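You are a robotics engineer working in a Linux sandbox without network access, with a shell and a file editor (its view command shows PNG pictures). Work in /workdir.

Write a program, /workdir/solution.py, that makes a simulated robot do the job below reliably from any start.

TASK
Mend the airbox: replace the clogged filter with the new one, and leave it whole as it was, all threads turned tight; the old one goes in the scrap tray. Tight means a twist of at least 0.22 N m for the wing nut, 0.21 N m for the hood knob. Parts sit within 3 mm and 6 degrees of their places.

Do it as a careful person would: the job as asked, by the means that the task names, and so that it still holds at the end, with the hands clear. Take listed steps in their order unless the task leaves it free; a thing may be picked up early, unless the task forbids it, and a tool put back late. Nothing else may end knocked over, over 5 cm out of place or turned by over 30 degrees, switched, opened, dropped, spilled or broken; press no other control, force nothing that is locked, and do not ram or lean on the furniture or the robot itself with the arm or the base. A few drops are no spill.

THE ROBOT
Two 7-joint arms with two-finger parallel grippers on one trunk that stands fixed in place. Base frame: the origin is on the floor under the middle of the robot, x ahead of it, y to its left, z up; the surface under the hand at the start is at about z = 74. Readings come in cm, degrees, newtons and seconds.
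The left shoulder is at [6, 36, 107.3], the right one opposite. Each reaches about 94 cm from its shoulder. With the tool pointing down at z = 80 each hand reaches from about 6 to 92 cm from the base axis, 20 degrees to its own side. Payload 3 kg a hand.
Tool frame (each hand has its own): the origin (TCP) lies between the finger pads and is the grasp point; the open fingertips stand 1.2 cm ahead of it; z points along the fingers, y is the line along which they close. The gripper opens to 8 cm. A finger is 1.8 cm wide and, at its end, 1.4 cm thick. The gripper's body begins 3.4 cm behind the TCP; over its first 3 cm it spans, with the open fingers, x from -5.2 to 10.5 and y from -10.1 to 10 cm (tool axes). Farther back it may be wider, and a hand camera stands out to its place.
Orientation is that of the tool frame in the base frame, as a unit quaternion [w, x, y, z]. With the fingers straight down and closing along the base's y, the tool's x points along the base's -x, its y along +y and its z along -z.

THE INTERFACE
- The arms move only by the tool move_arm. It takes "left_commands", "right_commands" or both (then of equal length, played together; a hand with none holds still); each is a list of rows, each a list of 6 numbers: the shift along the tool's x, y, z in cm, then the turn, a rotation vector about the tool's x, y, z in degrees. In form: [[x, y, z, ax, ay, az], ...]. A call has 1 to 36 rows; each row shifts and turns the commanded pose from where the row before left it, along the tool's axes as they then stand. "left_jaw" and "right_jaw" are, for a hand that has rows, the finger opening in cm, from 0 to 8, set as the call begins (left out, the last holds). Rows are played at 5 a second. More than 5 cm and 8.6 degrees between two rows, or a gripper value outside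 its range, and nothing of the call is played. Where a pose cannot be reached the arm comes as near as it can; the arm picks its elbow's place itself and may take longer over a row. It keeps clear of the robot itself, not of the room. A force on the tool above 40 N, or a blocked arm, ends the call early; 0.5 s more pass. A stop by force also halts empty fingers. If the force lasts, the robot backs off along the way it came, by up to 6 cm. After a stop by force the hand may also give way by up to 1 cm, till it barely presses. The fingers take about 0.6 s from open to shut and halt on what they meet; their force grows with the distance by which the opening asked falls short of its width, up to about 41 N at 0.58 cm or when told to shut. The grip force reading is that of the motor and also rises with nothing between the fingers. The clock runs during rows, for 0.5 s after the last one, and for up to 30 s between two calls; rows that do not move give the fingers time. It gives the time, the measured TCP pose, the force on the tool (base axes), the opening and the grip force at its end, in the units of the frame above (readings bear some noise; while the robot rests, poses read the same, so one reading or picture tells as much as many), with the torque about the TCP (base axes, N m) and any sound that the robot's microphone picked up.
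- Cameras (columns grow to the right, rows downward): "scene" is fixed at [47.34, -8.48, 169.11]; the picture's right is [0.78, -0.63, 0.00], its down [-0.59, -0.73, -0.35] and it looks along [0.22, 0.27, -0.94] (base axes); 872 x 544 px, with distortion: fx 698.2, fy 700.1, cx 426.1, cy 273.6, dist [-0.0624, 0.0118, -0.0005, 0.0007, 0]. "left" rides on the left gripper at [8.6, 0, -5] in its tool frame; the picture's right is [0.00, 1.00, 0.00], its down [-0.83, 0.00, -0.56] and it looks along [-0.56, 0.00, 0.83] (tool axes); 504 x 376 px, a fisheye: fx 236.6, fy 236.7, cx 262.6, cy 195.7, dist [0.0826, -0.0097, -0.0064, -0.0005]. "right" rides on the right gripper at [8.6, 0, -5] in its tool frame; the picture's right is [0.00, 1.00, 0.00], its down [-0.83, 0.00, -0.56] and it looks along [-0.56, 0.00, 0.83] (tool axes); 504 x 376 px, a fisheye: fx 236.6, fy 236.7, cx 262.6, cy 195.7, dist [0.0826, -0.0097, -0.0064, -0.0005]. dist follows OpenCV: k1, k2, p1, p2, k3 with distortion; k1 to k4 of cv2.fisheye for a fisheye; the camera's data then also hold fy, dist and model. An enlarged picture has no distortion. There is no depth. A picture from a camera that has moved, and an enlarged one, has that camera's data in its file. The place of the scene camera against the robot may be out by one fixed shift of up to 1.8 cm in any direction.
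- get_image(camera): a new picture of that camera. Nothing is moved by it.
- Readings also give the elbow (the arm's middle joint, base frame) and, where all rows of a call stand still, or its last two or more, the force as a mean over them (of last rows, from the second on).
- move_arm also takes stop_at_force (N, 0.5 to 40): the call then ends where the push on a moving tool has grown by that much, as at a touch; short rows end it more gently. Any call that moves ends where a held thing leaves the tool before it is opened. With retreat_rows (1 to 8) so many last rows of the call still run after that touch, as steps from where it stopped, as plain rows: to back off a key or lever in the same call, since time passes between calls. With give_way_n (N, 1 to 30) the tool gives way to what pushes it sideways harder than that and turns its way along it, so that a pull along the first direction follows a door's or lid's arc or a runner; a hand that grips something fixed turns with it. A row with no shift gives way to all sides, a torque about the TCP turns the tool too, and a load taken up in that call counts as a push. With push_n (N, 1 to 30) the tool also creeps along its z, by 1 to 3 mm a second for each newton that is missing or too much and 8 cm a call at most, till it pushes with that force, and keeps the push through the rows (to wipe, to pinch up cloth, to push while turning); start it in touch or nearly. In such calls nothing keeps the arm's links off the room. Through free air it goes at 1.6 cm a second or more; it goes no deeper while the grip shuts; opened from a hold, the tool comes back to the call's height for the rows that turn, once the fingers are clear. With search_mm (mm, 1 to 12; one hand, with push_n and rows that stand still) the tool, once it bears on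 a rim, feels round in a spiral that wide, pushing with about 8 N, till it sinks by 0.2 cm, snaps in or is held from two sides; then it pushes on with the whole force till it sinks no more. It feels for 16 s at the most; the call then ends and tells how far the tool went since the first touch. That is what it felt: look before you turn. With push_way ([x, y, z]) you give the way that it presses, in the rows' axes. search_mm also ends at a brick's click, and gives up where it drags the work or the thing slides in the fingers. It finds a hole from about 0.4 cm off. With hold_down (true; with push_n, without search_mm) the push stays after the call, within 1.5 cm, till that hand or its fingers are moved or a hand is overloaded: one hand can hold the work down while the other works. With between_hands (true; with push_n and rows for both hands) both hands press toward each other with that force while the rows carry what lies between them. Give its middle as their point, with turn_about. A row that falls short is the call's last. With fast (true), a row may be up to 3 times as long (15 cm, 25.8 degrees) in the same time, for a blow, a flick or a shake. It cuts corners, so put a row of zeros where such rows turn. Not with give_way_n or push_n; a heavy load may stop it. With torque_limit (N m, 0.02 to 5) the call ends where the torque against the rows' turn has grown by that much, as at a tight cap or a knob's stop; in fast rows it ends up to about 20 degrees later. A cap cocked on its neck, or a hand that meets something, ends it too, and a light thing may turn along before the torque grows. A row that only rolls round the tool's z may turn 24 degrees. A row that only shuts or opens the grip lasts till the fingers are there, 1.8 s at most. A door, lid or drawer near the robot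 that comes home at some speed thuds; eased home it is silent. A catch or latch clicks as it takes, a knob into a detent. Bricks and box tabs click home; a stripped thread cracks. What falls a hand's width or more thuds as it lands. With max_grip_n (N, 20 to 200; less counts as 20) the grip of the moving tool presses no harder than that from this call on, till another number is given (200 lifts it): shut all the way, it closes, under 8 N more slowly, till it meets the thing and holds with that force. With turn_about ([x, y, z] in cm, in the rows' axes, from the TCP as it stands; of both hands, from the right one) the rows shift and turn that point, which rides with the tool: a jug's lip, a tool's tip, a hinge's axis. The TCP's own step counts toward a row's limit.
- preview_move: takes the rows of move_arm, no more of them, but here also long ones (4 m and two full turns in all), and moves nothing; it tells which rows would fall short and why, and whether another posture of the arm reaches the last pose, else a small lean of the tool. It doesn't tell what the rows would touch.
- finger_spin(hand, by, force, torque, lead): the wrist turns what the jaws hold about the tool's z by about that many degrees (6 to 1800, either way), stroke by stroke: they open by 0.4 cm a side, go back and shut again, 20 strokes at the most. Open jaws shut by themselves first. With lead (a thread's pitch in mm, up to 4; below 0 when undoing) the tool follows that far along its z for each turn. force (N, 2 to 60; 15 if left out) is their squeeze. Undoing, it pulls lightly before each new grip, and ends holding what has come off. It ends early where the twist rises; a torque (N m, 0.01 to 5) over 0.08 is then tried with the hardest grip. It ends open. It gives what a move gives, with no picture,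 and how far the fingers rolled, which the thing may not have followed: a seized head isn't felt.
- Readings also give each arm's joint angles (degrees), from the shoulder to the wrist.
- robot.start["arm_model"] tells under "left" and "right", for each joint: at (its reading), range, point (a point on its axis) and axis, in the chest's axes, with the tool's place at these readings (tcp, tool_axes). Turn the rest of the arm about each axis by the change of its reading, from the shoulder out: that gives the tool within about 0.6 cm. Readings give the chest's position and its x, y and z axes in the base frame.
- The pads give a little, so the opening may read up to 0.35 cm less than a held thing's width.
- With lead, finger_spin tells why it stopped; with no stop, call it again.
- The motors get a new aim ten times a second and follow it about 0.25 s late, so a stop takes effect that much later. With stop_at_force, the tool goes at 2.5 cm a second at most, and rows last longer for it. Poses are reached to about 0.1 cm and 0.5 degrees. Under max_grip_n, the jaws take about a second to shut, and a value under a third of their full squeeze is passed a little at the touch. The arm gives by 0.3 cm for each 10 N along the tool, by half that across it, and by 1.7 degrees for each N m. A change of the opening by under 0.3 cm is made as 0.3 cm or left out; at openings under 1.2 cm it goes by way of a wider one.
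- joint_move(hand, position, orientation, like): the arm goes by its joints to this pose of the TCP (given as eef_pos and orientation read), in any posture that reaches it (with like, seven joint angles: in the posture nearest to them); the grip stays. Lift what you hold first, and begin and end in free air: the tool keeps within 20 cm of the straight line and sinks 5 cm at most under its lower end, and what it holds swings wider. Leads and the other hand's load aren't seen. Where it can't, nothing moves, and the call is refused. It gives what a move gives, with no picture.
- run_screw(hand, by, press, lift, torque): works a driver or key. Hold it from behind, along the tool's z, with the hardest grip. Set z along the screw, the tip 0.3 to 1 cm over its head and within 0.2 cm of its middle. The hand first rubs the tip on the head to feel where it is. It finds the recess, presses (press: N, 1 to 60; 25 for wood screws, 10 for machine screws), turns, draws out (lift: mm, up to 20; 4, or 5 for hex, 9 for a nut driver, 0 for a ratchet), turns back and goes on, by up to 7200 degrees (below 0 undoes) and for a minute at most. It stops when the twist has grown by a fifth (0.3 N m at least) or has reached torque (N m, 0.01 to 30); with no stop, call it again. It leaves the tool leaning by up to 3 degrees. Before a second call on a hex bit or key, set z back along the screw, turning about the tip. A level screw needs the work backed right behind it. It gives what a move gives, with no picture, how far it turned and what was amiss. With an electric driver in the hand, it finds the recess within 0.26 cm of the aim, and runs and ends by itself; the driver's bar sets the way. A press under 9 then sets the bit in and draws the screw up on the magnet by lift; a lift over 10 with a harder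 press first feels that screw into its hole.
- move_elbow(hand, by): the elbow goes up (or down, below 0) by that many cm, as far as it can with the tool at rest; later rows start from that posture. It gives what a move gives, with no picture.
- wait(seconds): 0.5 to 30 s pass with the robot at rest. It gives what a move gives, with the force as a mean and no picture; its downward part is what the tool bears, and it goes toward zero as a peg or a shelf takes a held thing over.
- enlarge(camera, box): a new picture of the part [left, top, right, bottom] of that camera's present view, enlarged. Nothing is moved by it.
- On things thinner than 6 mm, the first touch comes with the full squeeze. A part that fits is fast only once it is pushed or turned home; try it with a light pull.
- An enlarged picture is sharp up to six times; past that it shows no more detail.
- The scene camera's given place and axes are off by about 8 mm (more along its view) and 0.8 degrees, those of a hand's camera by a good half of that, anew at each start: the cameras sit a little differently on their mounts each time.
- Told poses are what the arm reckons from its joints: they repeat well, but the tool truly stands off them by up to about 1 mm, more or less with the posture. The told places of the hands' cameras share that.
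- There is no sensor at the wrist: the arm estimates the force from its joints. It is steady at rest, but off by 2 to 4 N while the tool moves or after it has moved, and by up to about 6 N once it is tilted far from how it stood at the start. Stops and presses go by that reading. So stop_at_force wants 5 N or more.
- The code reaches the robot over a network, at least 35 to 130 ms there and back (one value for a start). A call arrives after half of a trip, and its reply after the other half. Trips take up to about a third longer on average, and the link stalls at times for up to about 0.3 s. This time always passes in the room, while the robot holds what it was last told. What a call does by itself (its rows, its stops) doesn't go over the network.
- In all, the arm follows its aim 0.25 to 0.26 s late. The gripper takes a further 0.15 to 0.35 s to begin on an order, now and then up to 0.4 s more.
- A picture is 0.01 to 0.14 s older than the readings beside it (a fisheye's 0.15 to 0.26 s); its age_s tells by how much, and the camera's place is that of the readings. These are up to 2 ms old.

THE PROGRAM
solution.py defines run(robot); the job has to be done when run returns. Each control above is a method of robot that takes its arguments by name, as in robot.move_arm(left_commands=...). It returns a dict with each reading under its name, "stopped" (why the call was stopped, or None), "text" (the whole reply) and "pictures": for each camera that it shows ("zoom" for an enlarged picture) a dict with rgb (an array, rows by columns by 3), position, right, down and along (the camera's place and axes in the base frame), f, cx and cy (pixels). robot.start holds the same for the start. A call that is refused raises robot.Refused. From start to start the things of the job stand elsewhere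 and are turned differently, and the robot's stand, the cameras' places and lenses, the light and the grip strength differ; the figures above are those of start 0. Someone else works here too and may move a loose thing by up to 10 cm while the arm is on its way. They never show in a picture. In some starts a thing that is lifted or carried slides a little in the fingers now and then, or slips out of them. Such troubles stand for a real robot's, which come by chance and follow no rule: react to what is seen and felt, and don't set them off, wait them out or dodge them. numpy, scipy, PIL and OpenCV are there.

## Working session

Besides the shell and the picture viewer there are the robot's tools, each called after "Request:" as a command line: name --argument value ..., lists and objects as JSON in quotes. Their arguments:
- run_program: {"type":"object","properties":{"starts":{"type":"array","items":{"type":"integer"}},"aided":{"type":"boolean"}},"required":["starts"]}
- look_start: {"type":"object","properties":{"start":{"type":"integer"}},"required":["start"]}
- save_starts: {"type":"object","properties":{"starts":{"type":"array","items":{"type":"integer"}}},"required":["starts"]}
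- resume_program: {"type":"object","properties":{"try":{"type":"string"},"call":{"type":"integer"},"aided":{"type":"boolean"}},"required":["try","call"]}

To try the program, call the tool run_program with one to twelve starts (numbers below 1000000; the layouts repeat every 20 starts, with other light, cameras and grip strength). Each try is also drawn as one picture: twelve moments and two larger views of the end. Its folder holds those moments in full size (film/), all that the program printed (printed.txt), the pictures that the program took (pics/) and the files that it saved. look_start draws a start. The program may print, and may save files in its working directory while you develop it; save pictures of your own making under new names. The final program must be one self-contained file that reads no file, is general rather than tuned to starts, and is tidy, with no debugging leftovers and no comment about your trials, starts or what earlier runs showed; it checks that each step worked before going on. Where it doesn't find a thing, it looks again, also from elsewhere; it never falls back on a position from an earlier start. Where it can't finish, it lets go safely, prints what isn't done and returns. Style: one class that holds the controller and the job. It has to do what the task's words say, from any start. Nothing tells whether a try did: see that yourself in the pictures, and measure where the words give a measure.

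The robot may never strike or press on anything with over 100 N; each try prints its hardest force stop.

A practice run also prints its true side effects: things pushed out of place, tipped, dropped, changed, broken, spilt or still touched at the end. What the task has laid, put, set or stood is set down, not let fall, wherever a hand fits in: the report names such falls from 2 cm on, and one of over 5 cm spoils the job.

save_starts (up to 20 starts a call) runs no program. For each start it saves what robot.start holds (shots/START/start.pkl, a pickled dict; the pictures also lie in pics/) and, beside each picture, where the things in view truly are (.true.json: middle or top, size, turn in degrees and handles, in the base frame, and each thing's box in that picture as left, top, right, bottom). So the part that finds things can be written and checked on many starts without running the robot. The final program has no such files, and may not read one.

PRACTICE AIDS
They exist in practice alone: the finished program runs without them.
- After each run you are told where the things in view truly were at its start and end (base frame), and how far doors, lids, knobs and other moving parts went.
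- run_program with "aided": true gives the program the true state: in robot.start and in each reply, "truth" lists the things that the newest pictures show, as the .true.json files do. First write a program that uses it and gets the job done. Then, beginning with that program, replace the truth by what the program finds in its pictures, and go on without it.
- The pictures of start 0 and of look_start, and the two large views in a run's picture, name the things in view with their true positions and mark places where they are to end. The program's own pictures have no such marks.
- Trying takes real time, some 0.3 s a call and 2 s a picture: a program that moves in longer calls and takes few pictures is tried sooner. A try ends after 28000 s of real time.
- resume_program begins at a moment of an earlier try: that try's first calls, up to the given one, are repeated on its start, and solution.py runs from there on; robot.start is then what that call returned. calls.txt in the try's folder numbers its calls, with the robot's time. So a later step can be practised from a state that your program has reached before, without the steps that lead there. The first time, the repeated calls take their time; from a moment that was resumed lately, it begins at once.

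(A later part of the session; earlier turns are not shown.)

View /tmp/m0.png

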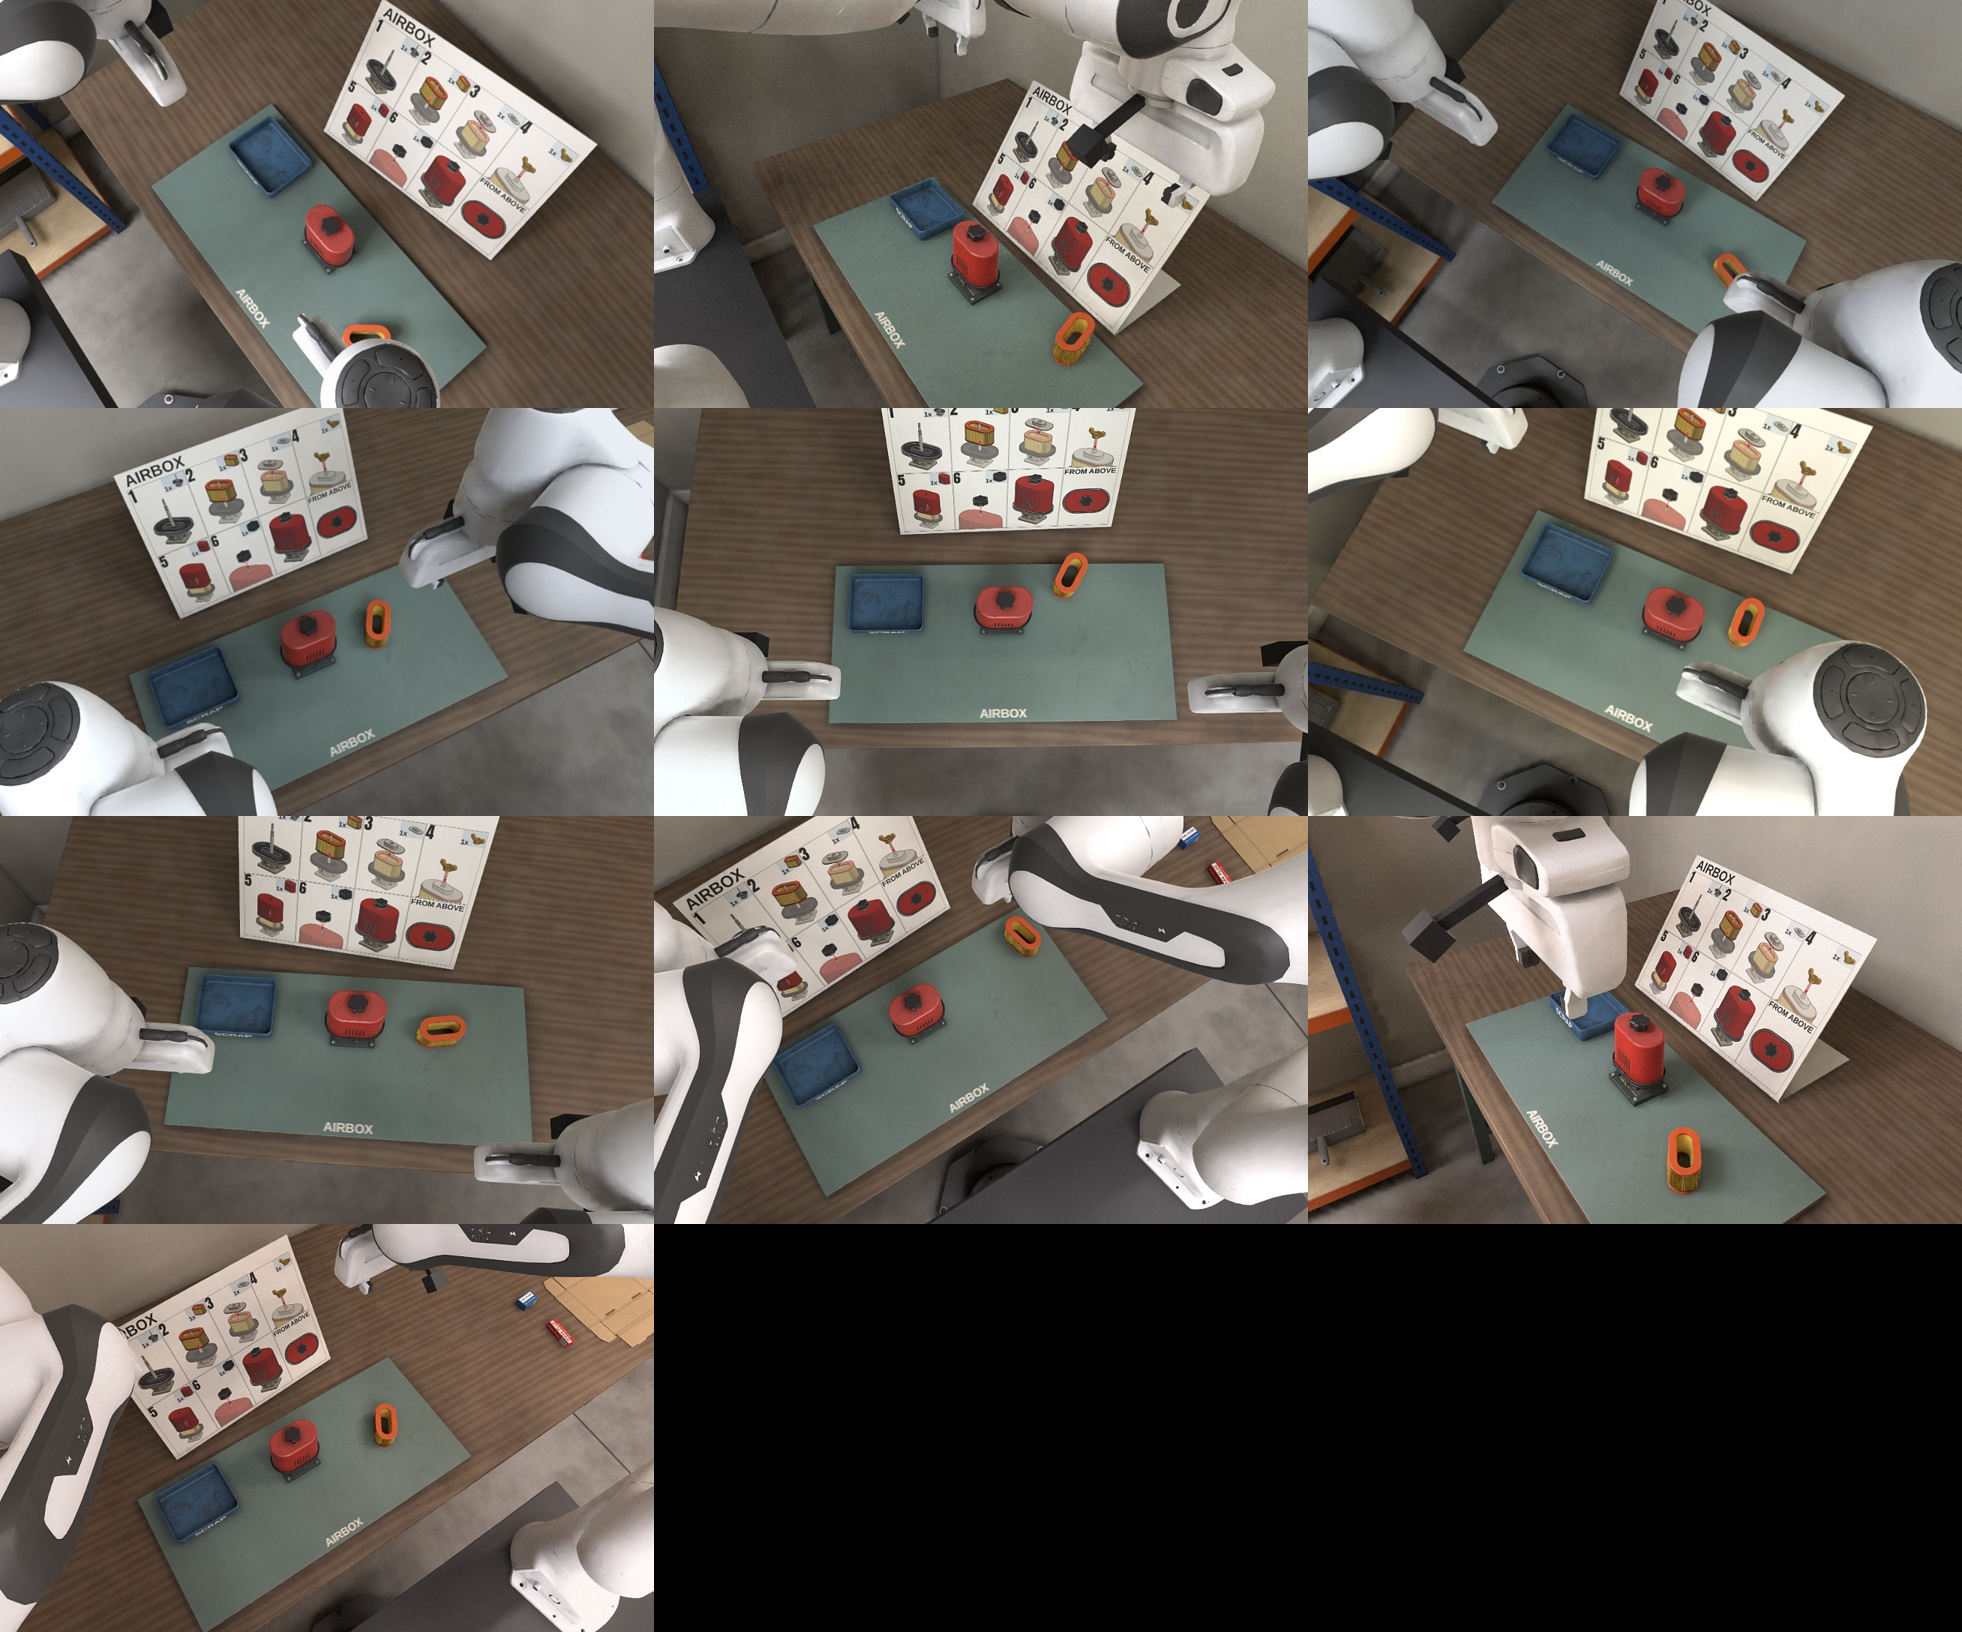

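View /tmp/m1.png

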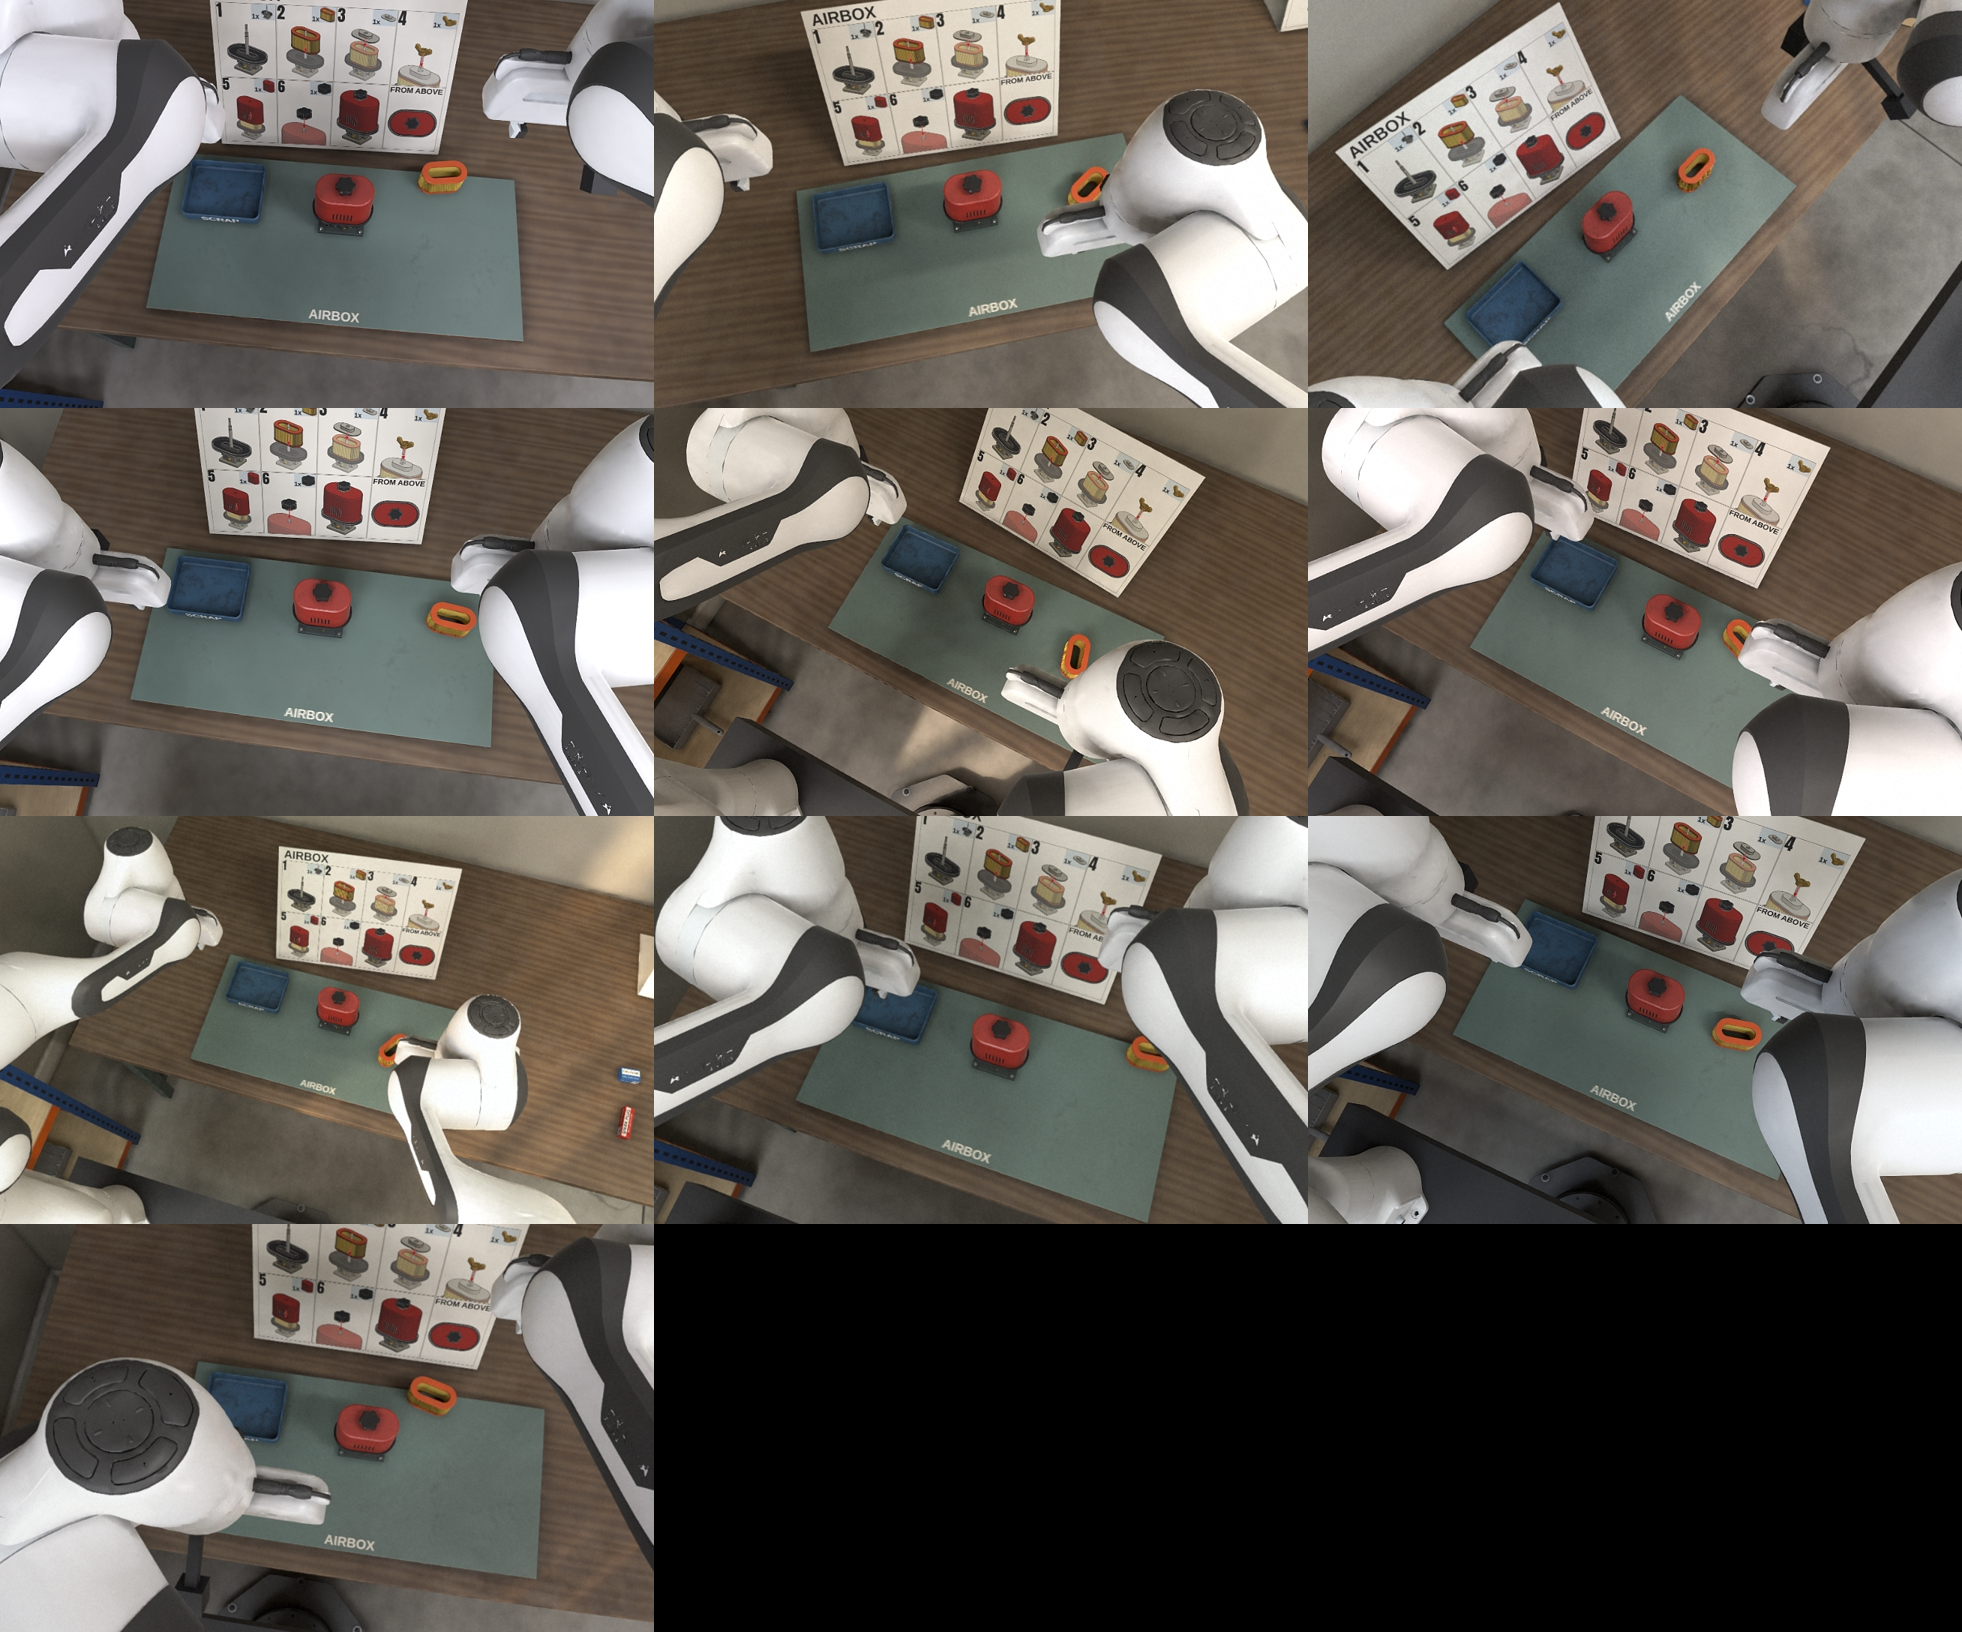

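```bash
cd /workdir; cat > solution.py <<'EOF'
def run(robot):
    r = robot.enlarge(camera="scene", box=[370, 0, 620, 180])
    print(r["text"]); print({k:(v if k!='rgb' else v.shape) for k,v in r["pictures"]["zoom"].items()})
    robot.enlarge(camera="scene", box=[300, 0, 460, 100])
    robot.enlarge(camera="scene", box=[460, 0, 620, 100])
    robot.enlarge(camera="scene", box=[300, 80, 460, 180])
    robot.enlarge(camera="scene", box=[460, 80, 620, 180])
    robot.enlarge(camera="scene", box=[400, 200, 600, 320])
    print([a for a in dir(robot) if not a.startswith('_')])
EOF
```

```text
(no output)
```

Request:
run_program --starts '[4]' --aided true

```text
start 4: the program ran to its end; ended at 1 s after 6 calls; force stops 0; side effects: none; picture: runs/002_start4/film.png
truly, at the start (base frame, cm): new filter middle [77.3, -7.9, 77.7], turned 151.0 degrees; red airbox hood middle [70.0, 5.0, 83.5], turned -90.0 degrees; hood knob middle [70.0, 5.0, 88.4], turned -90.0 degrees; scrap tray top [72.5, 26.5, 75.8], turned -90.0 degrees; scrap tray middle [72.5, 26.5, 76.8], turned -90.0 degrees
truly, at the end (base frame, cm): new filter middle [77.3, -7.9, 77.7], turned 151.0 degrees; red airbox hood middle [70.0, 5.0, 83.5], turned -90.0 degrees; hood knob middle [70.0, 5.0, 88.4], turned -90.0 degrees; scrap tray top [72.5, 26.5, 75.8], turned -90.0 degrees; scrap tray middle [72.5, 26.5, 76.8], turned -90.0 degrees
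2.98 times; it has an f, cx and cy of its own
{'position': array([ 48.55,   9.32, 171.52]), 'right': array([-0.0086, -1.    ,  0.    ]), 'down': array([-0.9767,  0.0084, -0.2143]), 'along': array([ 0.2143, -0.0018, -0.9768]), 'f': 2080.1, 'cx': 227.8, 'cy': 823.3, 'age_s': 0.04, 'rgb': (545, 872, 3)}
['Refused', 'start']
```

```bash
cd /workdir; find runs | head -50; cat runs/002_start4/calls.txt
```

```text
runs
runs/002_start4
runs/002_start4/film
runs/002_start4/film/01_0s.png
runs/002_start4/film/06_1s.png
runs/002_start4/film/03_0s.png
runs/002_start4/film/08_1s.png
runs/002_start4/film/11_1s.png
runs/002_start4/film/02_0s.png
runs/002_start4/film/00_0s.png
runs/002_start4/film/04_0s.png
runs/002_start4/film/07_1s.png
runs/002_start4/film/10_1s.png
runs/002_start4/film/05_0s.png
runs/002_start4/film/09_1s.png
runs/002_start4/calls.txt
runs/002_start4/solution.py
runs/002_start4/printed.txt
runs/002_start4/pics
runs/002_start4/pics/004_zoom.png
runs/002_start4/pics/000_scene.png
runs/002_start4/pics/003_zoom.json
runs/002_start4/pics/005_zoom.png
runs/002_start4/pics/000_left.json
runs/002_start4/pics/000_left.png
runs/002_start4/pics/002_zoom.json
runs/002_start4/pics/000_scene.json
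runs/002_start4/pics/000_right.png
runs/002_start4/pics/001_zoom.png
runs/002_start4/pics/001_zoom.json
runs/002_start4/pics/006_zoom.json
runs/002_start4/pics/006_zoom.png
runs/002_start4/pics/004_zoom.json
runs/002_start4/pics/003_zoom.png
runs/002_start4/pics/002_zoom.png
runs/002_start4/pics/005_zoom.json
runs/002_start4/pics/000_right.json
runs/002_start4/film.png
1 0.1 s enlarge
2 0.2 s enlarge
3 0.4 s enlarge
4 0.5 s enlarge
5 0.7 s enlarge
6 0.8 s enlarge
```

View /workdir/runs/002_start4/pics/001_zoom.png

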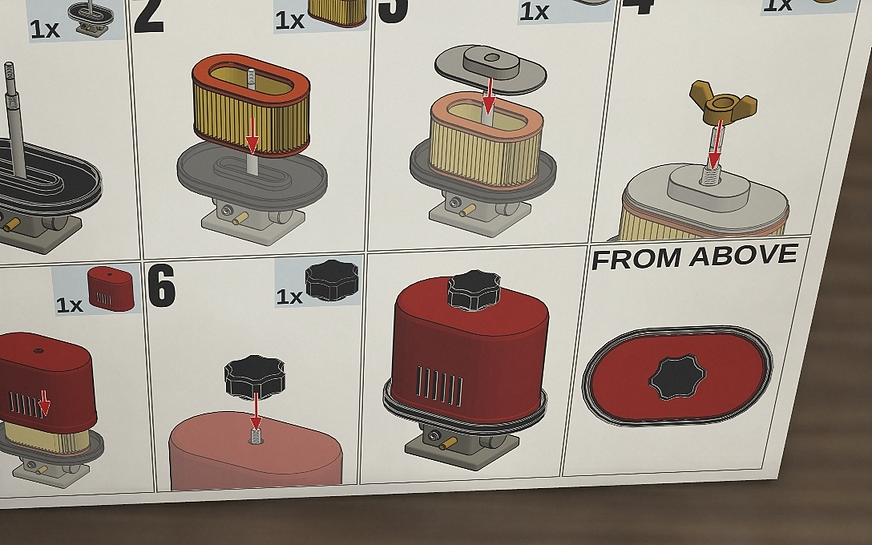

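View /workdir/runs/002_start4/pics/002_zoom.png

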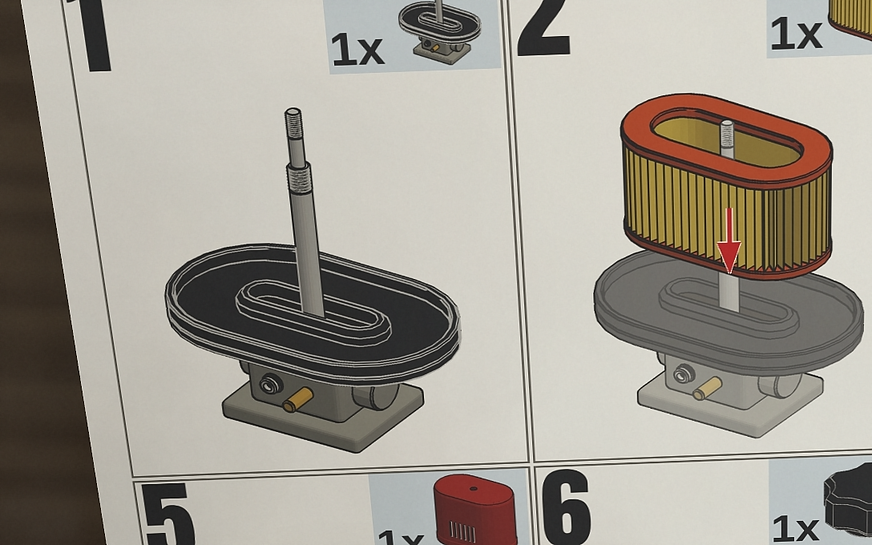

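View /workdir/runs/002_start4/pics/003_zoom.png

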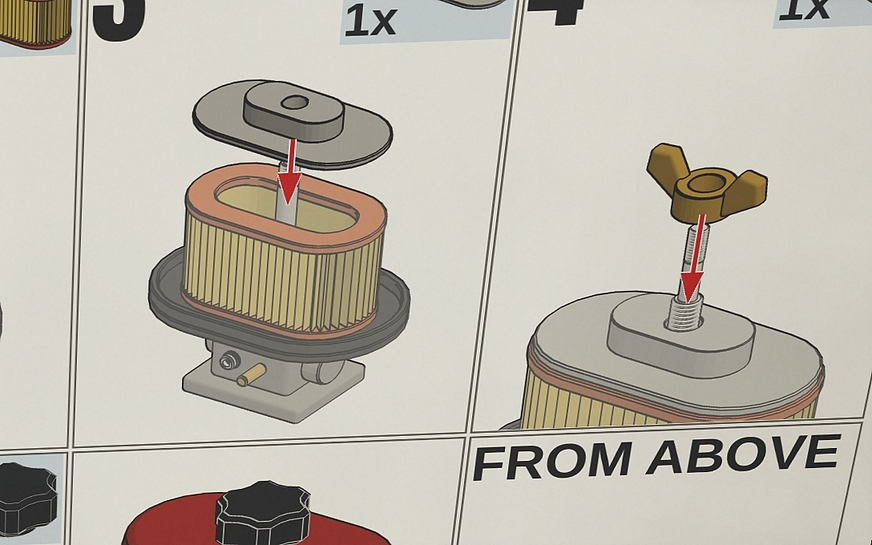

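View /workdir/runs/002_start4/pics/006_zoom.png

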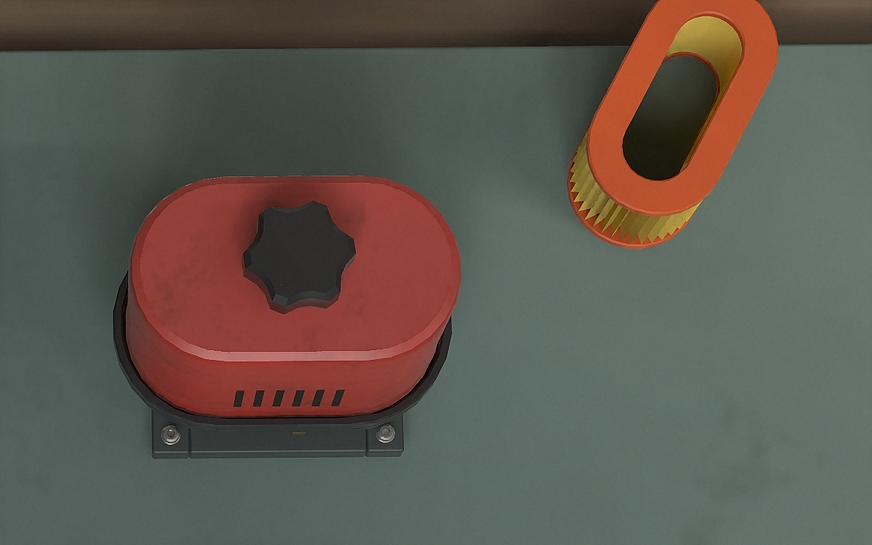

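```bash
mkdir -p /workdir/dev; cd /workdir; cat > dev/lib0.py <<'EOF'
import numpy as np, json, pickle
from scipy.spatial.transform import Rotation as Rot
np.set_printoptions(precision=3, suppress=True, linewidth=200)
R0 = np.diag([-1., 1., -1.])
def down(yaw): return Rot.from_euler('z', yaw, degrees=True).as_matrix() @ R0
class Dev:
    def __init__(s, robot):
        s.robot = robot; s.r = robot.start; s.truth = {}; s.n=0; s.take(robot.start)
    def take(s, r, show=False):
        if 'left_eef_pos' in r: s.r = r
        for t in r.get('truth', []) or []:
            if 'centre' in t: s.truth[t['name']] = t
        if show: print(r['text'])
        return r
    def pose(s, h):
        q = s.r[h + '_orientation']
        return np.array(s.r[h + '_eef_pos'], float), Rot.from_quat([q[1], q[2], q[3], q[0]]).as_matrix()
    def yaw(s,h):
        R=s.pose(h)[1]; return np.degrees(np.arctan2(-R[1,0],-R[0,0]))
    def brief(s, h, tag=''):
        r = s.r
        print(tag, 't', r['t'], h, r[h+'_eef_pos'], 'yaw %.2f'%s.yaw(h), 'z', s.pose(h)[1][:,2], 'F', r[h+'_wrist_force'], 'T', r[h+'_torque'], 'w', r[h+'_grip_width'], 'g', r[h+'_grip_force'], 'j7', r[h+'_joint angles'][6], 'stop', r['stopped'], 'pics', list(r.get('pictures',{})))
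    def rows(s, h, p, R, step=4.0, turn=8.0):
        p0, Ra = s.pose(h)
        rv = Rot.from_matrix(Ra.T @ R).as_rotvec()
        d = np.asarray(p, float) - p0
        n = int(max(1, np.ceil(np.linalg.norm(d) / step), np.ceil(np.degrees(np.linalg.norm(rv)) / turn)))
        out = []
        for i in range(n):
            Ri = Ra @ Rot.from_rotvec(rv * i / n).as_matrix()
            out.append([float(v) for v in list(Ri.T @ d / n) + list(np.degrees(rv) / n)])
        return out
    def go(s, h, p, yaw=None, jaw=None, step=4.0, R=None, **kw):
        if R is None: R = down(s.yaw(h) if yaw is None else yaw)
        rows = s.rows(h, p, R, step)
        if jaw is not None: kw[h + '_jaw'] = jaw
        while rows:
            s.take(s.robot.move_arm(**{h + '_commands': rows[:36]}, **kw)); rows = rows[36:]
        s.brief(h, 'go %s' % np.array(p))
        return s.r
    def jaw(s, h, w, n=1, **kw):
        s.take(s.robot.move_arm(**{h + '_commands': [[0]*6]*n, h + '_jaw': w}, **kw)); s.brief(h, 'jaw %s' % w)
    def zoom(s, cam, box):
        return s.take(s.robot.enlarge(camera=cam, box=box))
    def show_truth(s):
        for t in s.truth.values(): print('   ', t)
EOF
cat > dev/e1.py <<'EOF'
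def run(robot):
    d = Dev(robot); h='right'
    k = np.array(d.truth['hood knob']['centre'])
    d.go(h, [k[0], k[1], 100], 90)
    print(d.r['text']); print(d.r.keys())
    d.go(h, [k[0], k[1], 93], 90)
    r=d.zoom(h, [160,120,360,300]); print(r['text']); print({k:(v if k!='rgb' else v.shape) for k,v in r["pictures"]["zoom"].items()})
    d.go(h, [k[0], k[1], 89.0], 90, jaw=5)
    d.zoom(h, [160,120,360,300])
    d.jaw(h, 0, max_grip_n=20)
    d.zoom(h, [160,120,360,300])
    d.take(robot.finger_spin(hand=h, by=-1800, lead=-1.0), True); d.brief(h)
    d.take(robot.get_image(camera=h))
    d.zoom(h, [160,120,360,300])
    d.show_truth()
EOF
cat dev/lib0.py dev/e1.py > solution.py
```

```text
(no output)
```

Request:
run_program --starts '[5]' --aided true

```text
start 5: the program ran to its end; ended at 75 s after 10 calls; force stops 0; side effects: none; picture: runs/003_start5/film.png
truly, at the start (base frame, cm): new filter middle [65.3, -22.0, 77.7], turned -179.0 degrees; red airbox hood middle [60.0, -10.0, 83.5], turned -90.0 degrees; hood knob middle [60.0, -10.0, 88.4], turned -90.0 degrees; scrap tray top [62.5, 11.5, 75.8], turned -90.0 degrees; airbox base middle [60.0, -10.0, 81.9], turned -90.0 degrees; airbox board middle [55.5, -10.0, 75.2], turned -90.0 degrees; scrap tray middle [62.5, 11.5, 76.8], turned -90.0 degrees
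truly, at the end (base frame, cm): new filter middle [65.3, -22.0, 77.7], turned -179.0 degrees; red airbox hood middle [60.0, -10.0, 83.5], turned -89.0 degrees; hood knob middle [60.0, -10.0, 88.6], turned 70.0 degrees; scrap tray top [62.5, 11.5, 75.8], turned -90.0 degrees; airbox base middle [60.0, -10.0, 81.9], turned -89.0 degrees; airbox board middle [55.5, -10.0, 75.2], turned -90.0 degrees; scrap tray middle [62.5, 11.5, 76.8], turned -90.0 degrees; airbox leaflet middle [87.1, -5.4, 87.3], turned -87.0 degrees
array([ 60.1 , -18.57,  98.08]), 'right': array([-1.   ,  0.002,  0.001]), 'down': array([0.002, 0.827, 0.562]), 'along': array([-0.   ,  0.562, -0.827]), 'f': 539.0, 'cx': 259.0, 'cy': 213.2, 'age_s': 0.186, 'rgb': (504, 504, 3)}
go [ 60. -10.  89.] t 5.5 right [59.93, -10.01, 88.91] yaw 90.00 z [-0.003  0.    -1.   ] F [0.2, 3.5, -1.2] T [-0.33, 0.08, -0.2] w 4.99 g 0.1 j7 -60.6 stop None pics []
jaw 0 t 7.3 right [59.96, -10.01, 88.91] yaw 90.00 z [-0.003  0.    -1.   ] F [0.8, 3.4, -0.4] T [-0.32, 0.07, -0.19] w 3.04 g 17.7 j7 -60.6 stop None pics []
t: 74.8
left_eef_pos: [63.0, 22.08, 112.23]
left_orientation: [0.0, 0.0, 1.0, 0.0]
left_wrist_force: [-0.3, 0.8, -1.3]
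left_mean force: [-0.22, 0.77, -1.36]
left_torque: [-0.06, -0.16, 0.11]
left_grip_width: 8.01
left_grip_force: 0.0
left_joint angles: [9.0, 4.9, 4.9, 104.7, -0.5, 70.3, 14.0]
left_elbow: [16.67, 33.59, 138.11]
right_eef_pos: [59.91, -10.0, 89.09]
right_orientation: [0.008, 0.819, 0.574, 0.005]
right_wrist_force: [-1.8, 0.6, -2.4]
right_mean force: [-1.68, 0.64, -2.56]
right_torque: [0.01, -0.23, -0.06]
right_grip_width: 4.76
right_grip_force: 0.2
right_joint angles: [-16.7, 30.5, 44.6, 115.8, -31.5, 45.0, -203.5]
right_elbow: [27.89, -36.51, 131.49]
chest position: [-0.0, -0.01, 107.29]
chest axes: [[1.0, 0.0, 0.0], [0.0, 1.0, 0.0], [0.0, 0.0, 1.0]]
fingers rolled: -880.0
strokes: 6
 t 74.8 right [59.91, -10.0, 89.09] yaw -109.95 z [ 0.017 -0.007 -1.   ] F [-1.8, 0.6, -2.4] T [0.01, -0.23, -0.06] w 4.76 g 0.2 j7 -203.5 stop None pics []
    {'name': 'new filter', 'centre': [65.3, -22.0, 77.7], 'size': [8.2, 4.4, 4.6], 'yaw': -179.0, 'tilt': 0, 'foot_top_z': [75.4, 80.0]}
    {'name': 'red airbox hood', 'centre': [60.0, -10.0, 83.5], 'size': [9.8, 5.8, 7.9], 'yaw': -89.0, 'tilt': 0, 'foot_top_z': [79.6, 87.5]}
    {'name': 'hood knob', 'centre': [60.0, -10.0, 88.6], 'size': [3.1, 3.1, 1.8], 'yaw': 70.0, 'tilt': 0, 'foot_top_z': [87.7, 89.5]}
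    {'name': 'airbox base', 'centre': [60.0, -10.0, 81.9], 'size': [10.7, 6.7, 13.0], 'yaw': -89.0, 'tilt': 0, 'foot_top_z': [75.4, 88.4]}
    {'name': 'airbox board', 'centre': [55.5, -10.0, 75.2], 'size': [64.0, 30.0, 2.4], 'yaw': -90.0, 'tilt': 0, 'foot_top_z': [74.0, 76.4]}
    {'name': 'scrap tray', 'centre': [62.5, 11.5, 76.8], 'size': [14.0, 11.0, 2.8], 'yaw': -90.0, 'tilt': 0, 'foot_top_z': [75.4, 78.2]}
    {'name': 'airbox leaflet', 'centre': [87.1, -5.4, 87.3], 'size': [42.0, 19.3, 26.5], 'yaw': -87.0, 'tilt': 0, 'foot_top_z': [74.0, 100.5]}
```

```bash
cd /workdir; head -c 4500 runs/003_start5/printed.txt; ls runs/003_start5/pics; cat runs/003_start5/calls.txt
```

```text
go [ 60. -10. 100.] t 3.0 right [59.99, -10.02, 99.98] yaw 90.16 z [-0.003 -0.    -1.   ] F [-0.5, -0.8, 0.9] T [0.05, 0.03, -0.16] w 8.01 g 0.1 j7 -62.6 stop None pics []
t: 3.0
left_eef_pos: [62.98, 22.07, 112.25]
left_orientation: [0.001, 0.0, 1.0, 0.0]
left_wrist_force: [0.3, 0.6, 0.0]
left_torque: [-0.07, 0.02, 0.05]
left_grip_width: 8.01
left_grip_force: 0.1
left_joint angles: [9.0, 4.9, 4.9, 104.7, -0.5, 70.3, 14.0]
left_elbow: [16.67, 33.59, 138.11]
right_eef_pos: [59.99, -10.02, 99.98]
right_orientation: [0.001, 0.708, -0.706, -0.001]
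right_wrist_force: [-0.5, -0.8, 0.9]
right_torque: [0.05, 0.03, -0.16]
right_grip_width: 8.01
right_grip_force: 0.1
right_joint angles: [16.0, 13.2, 10.2, 112.5, -2.8, 54.7, -62.6]
right_elbow: [20.1, -30.39, 136.2]
right joints allow a turn about the tool's z of: [180.0, -150.0]
chest position: [-0.02, -0.02, 107.29]
chest axes: [[1.0, 0.0, 0.0002], [0.0, 1.0, 0.0001], [-0.0002, -0.0001, 1.0]]
dict_keys(['stopped', 'text', 't', 'left_eef_pos', 'left_orientation', 'left_wrist_force', 'left_torque', 'left_grip_width', 'left_grip_force', 'left_joint angles', 'left_elbow', 'right_eef_pos', 'right_orientation', 'right_wrist_force', 'right_torque', 'right_grip_width', 'right_grip_force', 'right_joint angles', 'right_elbow', "right joints allow a turn about the tool's z of", 'chest position', 'chest axes', 'truth', 'pictures'])
go [ 60. -10.  93.] t 4.0 right [60.09, -10.0, 93.1] yaw 90.00 z [ 0. -0. -1.] F [-0.9, 1.5, 1.6] T [-0.25, -0.09, -0.19] w 8.01 g 0.0 j7 -61.4 stop None pics []
2.28 times; it has an f, cx and cy of its own
{'position': array([ 60.1 , -18.57,  98.08]), 'right': array([-1.   ,  0.002,  0.001]), 'down': array([0.002, 0.827, 0.562]), 'along': array([-0.   ,  0.562, -0.827]), 'f': 539.0, 'cx': 259.0, 'cy': 213.2, 'age_s': 0.186, 'rgb': (504, 504, 3)}
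go [ 60. -10.  89.] t 5.5 right [59.93, -10.01, 88.91] yaw 90.00 z [-0.003  0.    -1.   ] F [0.2, 3.5, -1.2] T [-0.33, 0.08, -0.2] w 4.99 g 0.1 j7 -60.6 stop None pics []
jaw 0 t 7.3 right [59.96, -10.01, 88.91] yaw 90.00 z [-0.003  0.    -1.   ] F [0.8, 3.4, -0.4] T [-0.32, 0.07, -0.19] w 3.04 g 17.7 j7 -60.6 stop None pics []
t: 74.8
left_eef_pos: [63.0, 22.08, 112.23]
left_orientation: [0.0, 0.0, 1.0, 0.0]
left_wrist_force: [-0.3, 0.8, -1.3]
left_mean force: [-0.22, 0.77, -1.36]
left_torque: [-0.06, -0.16, 0.11]
left_grip_width: 8.01
left_grip_force: 0.0
left_joint angles: [9.0, 4.9, 4.9, 104.7, -0.5, 70.3, 14.0]
left_elbow: [16.67, 33.59, 138.11]
right_eef_pos: [59.91, -10.0, 89.09]
right_orientation: [0.008, 0.819, 0.574, 0.005]
right_wrist_force: [-1.8, 0.6, -2.4]
right_mean force: [-1.68, 0.64, -2.56]
right_torque: [0.01, -0.23, -0.06]
right_grip_width: 4.76
right_grip_force: 0.2
right_joint angles: [-16.7, 30.5, 44.6, 115.8, -31.5, 45.0, -203.5]
right_elbow: [27.89, -36.51, 131.49]
chest position: [-0.0, -0.01, 107.29]
chest axes: [[1.0, 0.0, 0.0], [0.0, 1.0, 0.0], [0.0, 0.0, 1.0]]
fingers rolled: -880.0
strokes: 6
 t 74.8 right [59.91, -10.0, 89.09] yaw -109.95 z [ 0.017 -0.007 -1.   ] F [-1.8, 0.6, -2.4] T [0.01, -0.23, -0.06] w 4.76 g 0.2 j7 -203.5 stop None pics []
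    {'name': 'new filter', 'centre': [65.3, -22.0, 77.7], 'size': [8.2, 4.4, 4.6], 'yaw': -179.0, 'tilt': 0, 'foot_top_z': [75.4, 80.0]}
    {'name': 'red airbox hood', 'centre': [60.0, -10.0, 83.5], 'size': [9.8, 5.8, 7.9], 'yaw': -89.0, 'tilt': 0, 'foot_top_z': [79.6, 87.5]}
    {'name': 'hood knob', 'centre': [60.0, -10.0, 88.6], 'size': [3.1, 3.1, 1.8], 'yaw': 70.0, 'tilt': 0, 'foot_top_z': [87.7, 89.5]}
    {'name': 'airbox base', 'centre': [60.0, -10.0, 81.9], 'size': [10.7, 6.7, 13.0], 'yaw': -89.0, 'tilt': 0, 'foot_top_z': [75.4, 88.4]}
    {'name': 'airbox board', 'centre': [55.5, -10.0, 75.2], 'size': [64.0, 30.0, 2.4], 'yaw': -90.0, 'tilt': 0, 'foot_top_z': [74.0, 76.4]}
    {'name': 'scrap tray', 'centre': [62.5, 11.5, 76.8], 'size': [14.0, 11.0, 2.8], 'yaw': -90.0, 'tilt': 0, 'foot_top_z': [75.4, 78.2]}
    {'name': 'airbox leaflet', 'centre': [87.1, -5.4, 87.3], 'size': [42.0, 19.3, 26.5], 'yaw': -87.0, 'tilt': 0, 'foot_top_z': [74.0, 100.5]}
000_left.json
000_left.png
000_right.json
000_right.png
000_scene.json
000_scene.png
003_zoom.json
003_zoom.png
006_zoom.json
006_zoom.png
008_zoom.json
008_zoom.png
011_right.json
011_right.png
012_zoom.json
012_zoom.png
1 3.0 s move_arm
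2 4.0 s move_arm
3 4.0 s enlarge
4 5.5 s move_arm
5 5.6 s enlarge
6 7.3 s move_arm
7 7.4 s enlarge
8 74.8 s finger_spin
9 74.8 s get_image
10 74.9 s enlarge
```

View /workdir/runs/003_start5/film.png

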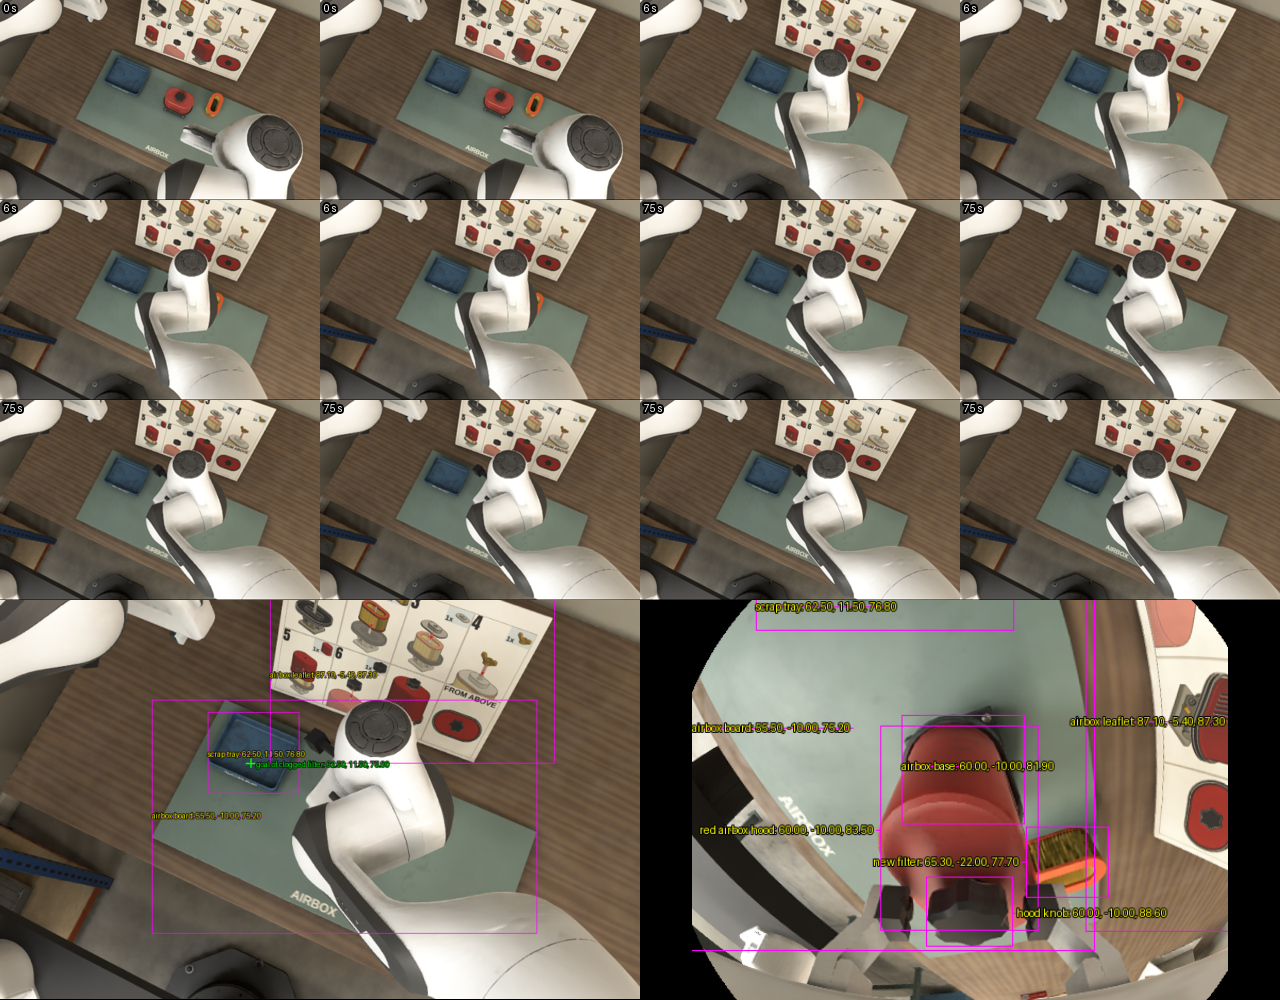

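```bash
cd /workdir; cat > dev/mont.py <<'EOF'
import sys
from PIL import Image, ImageDraw
def mont(files, out, cols=3, w=None):
    ims=[Image.open(f).convert('RGB') for f in files]
    if w: ims=[i.resize((w,int(i.height*w/i.width))) for i in ims]
    W=max(i.width for i in ims); H=max(i.height for i in ims)
    M=Image.new('RGB',(W*min(cols,len(ims)),H*((len(ims)+cols-1)//cols)))
    for k,(i,f) in enumerate(zip(ims,files)):
        ImageDraw.Draw(i).text((3,3),f.split('/')[-1],fill=(255,255,0)); M.paste(i,(W*(k%cols),H*(k//cols)))
    M.save(out)
if __name__=='__main__':
    cols=int(sys.argv[1]); w=int(sys.argv[2]) or None
    mont(sys.argv[3:],'/tmp/m.png',cols,w)
EOF
python3 dev/mont.py 3 0 runs/003_start5/pics/{003_zoom,006_zoom,008_zoom,011_right,012_zoom}.png
```

```text
(no output)
```

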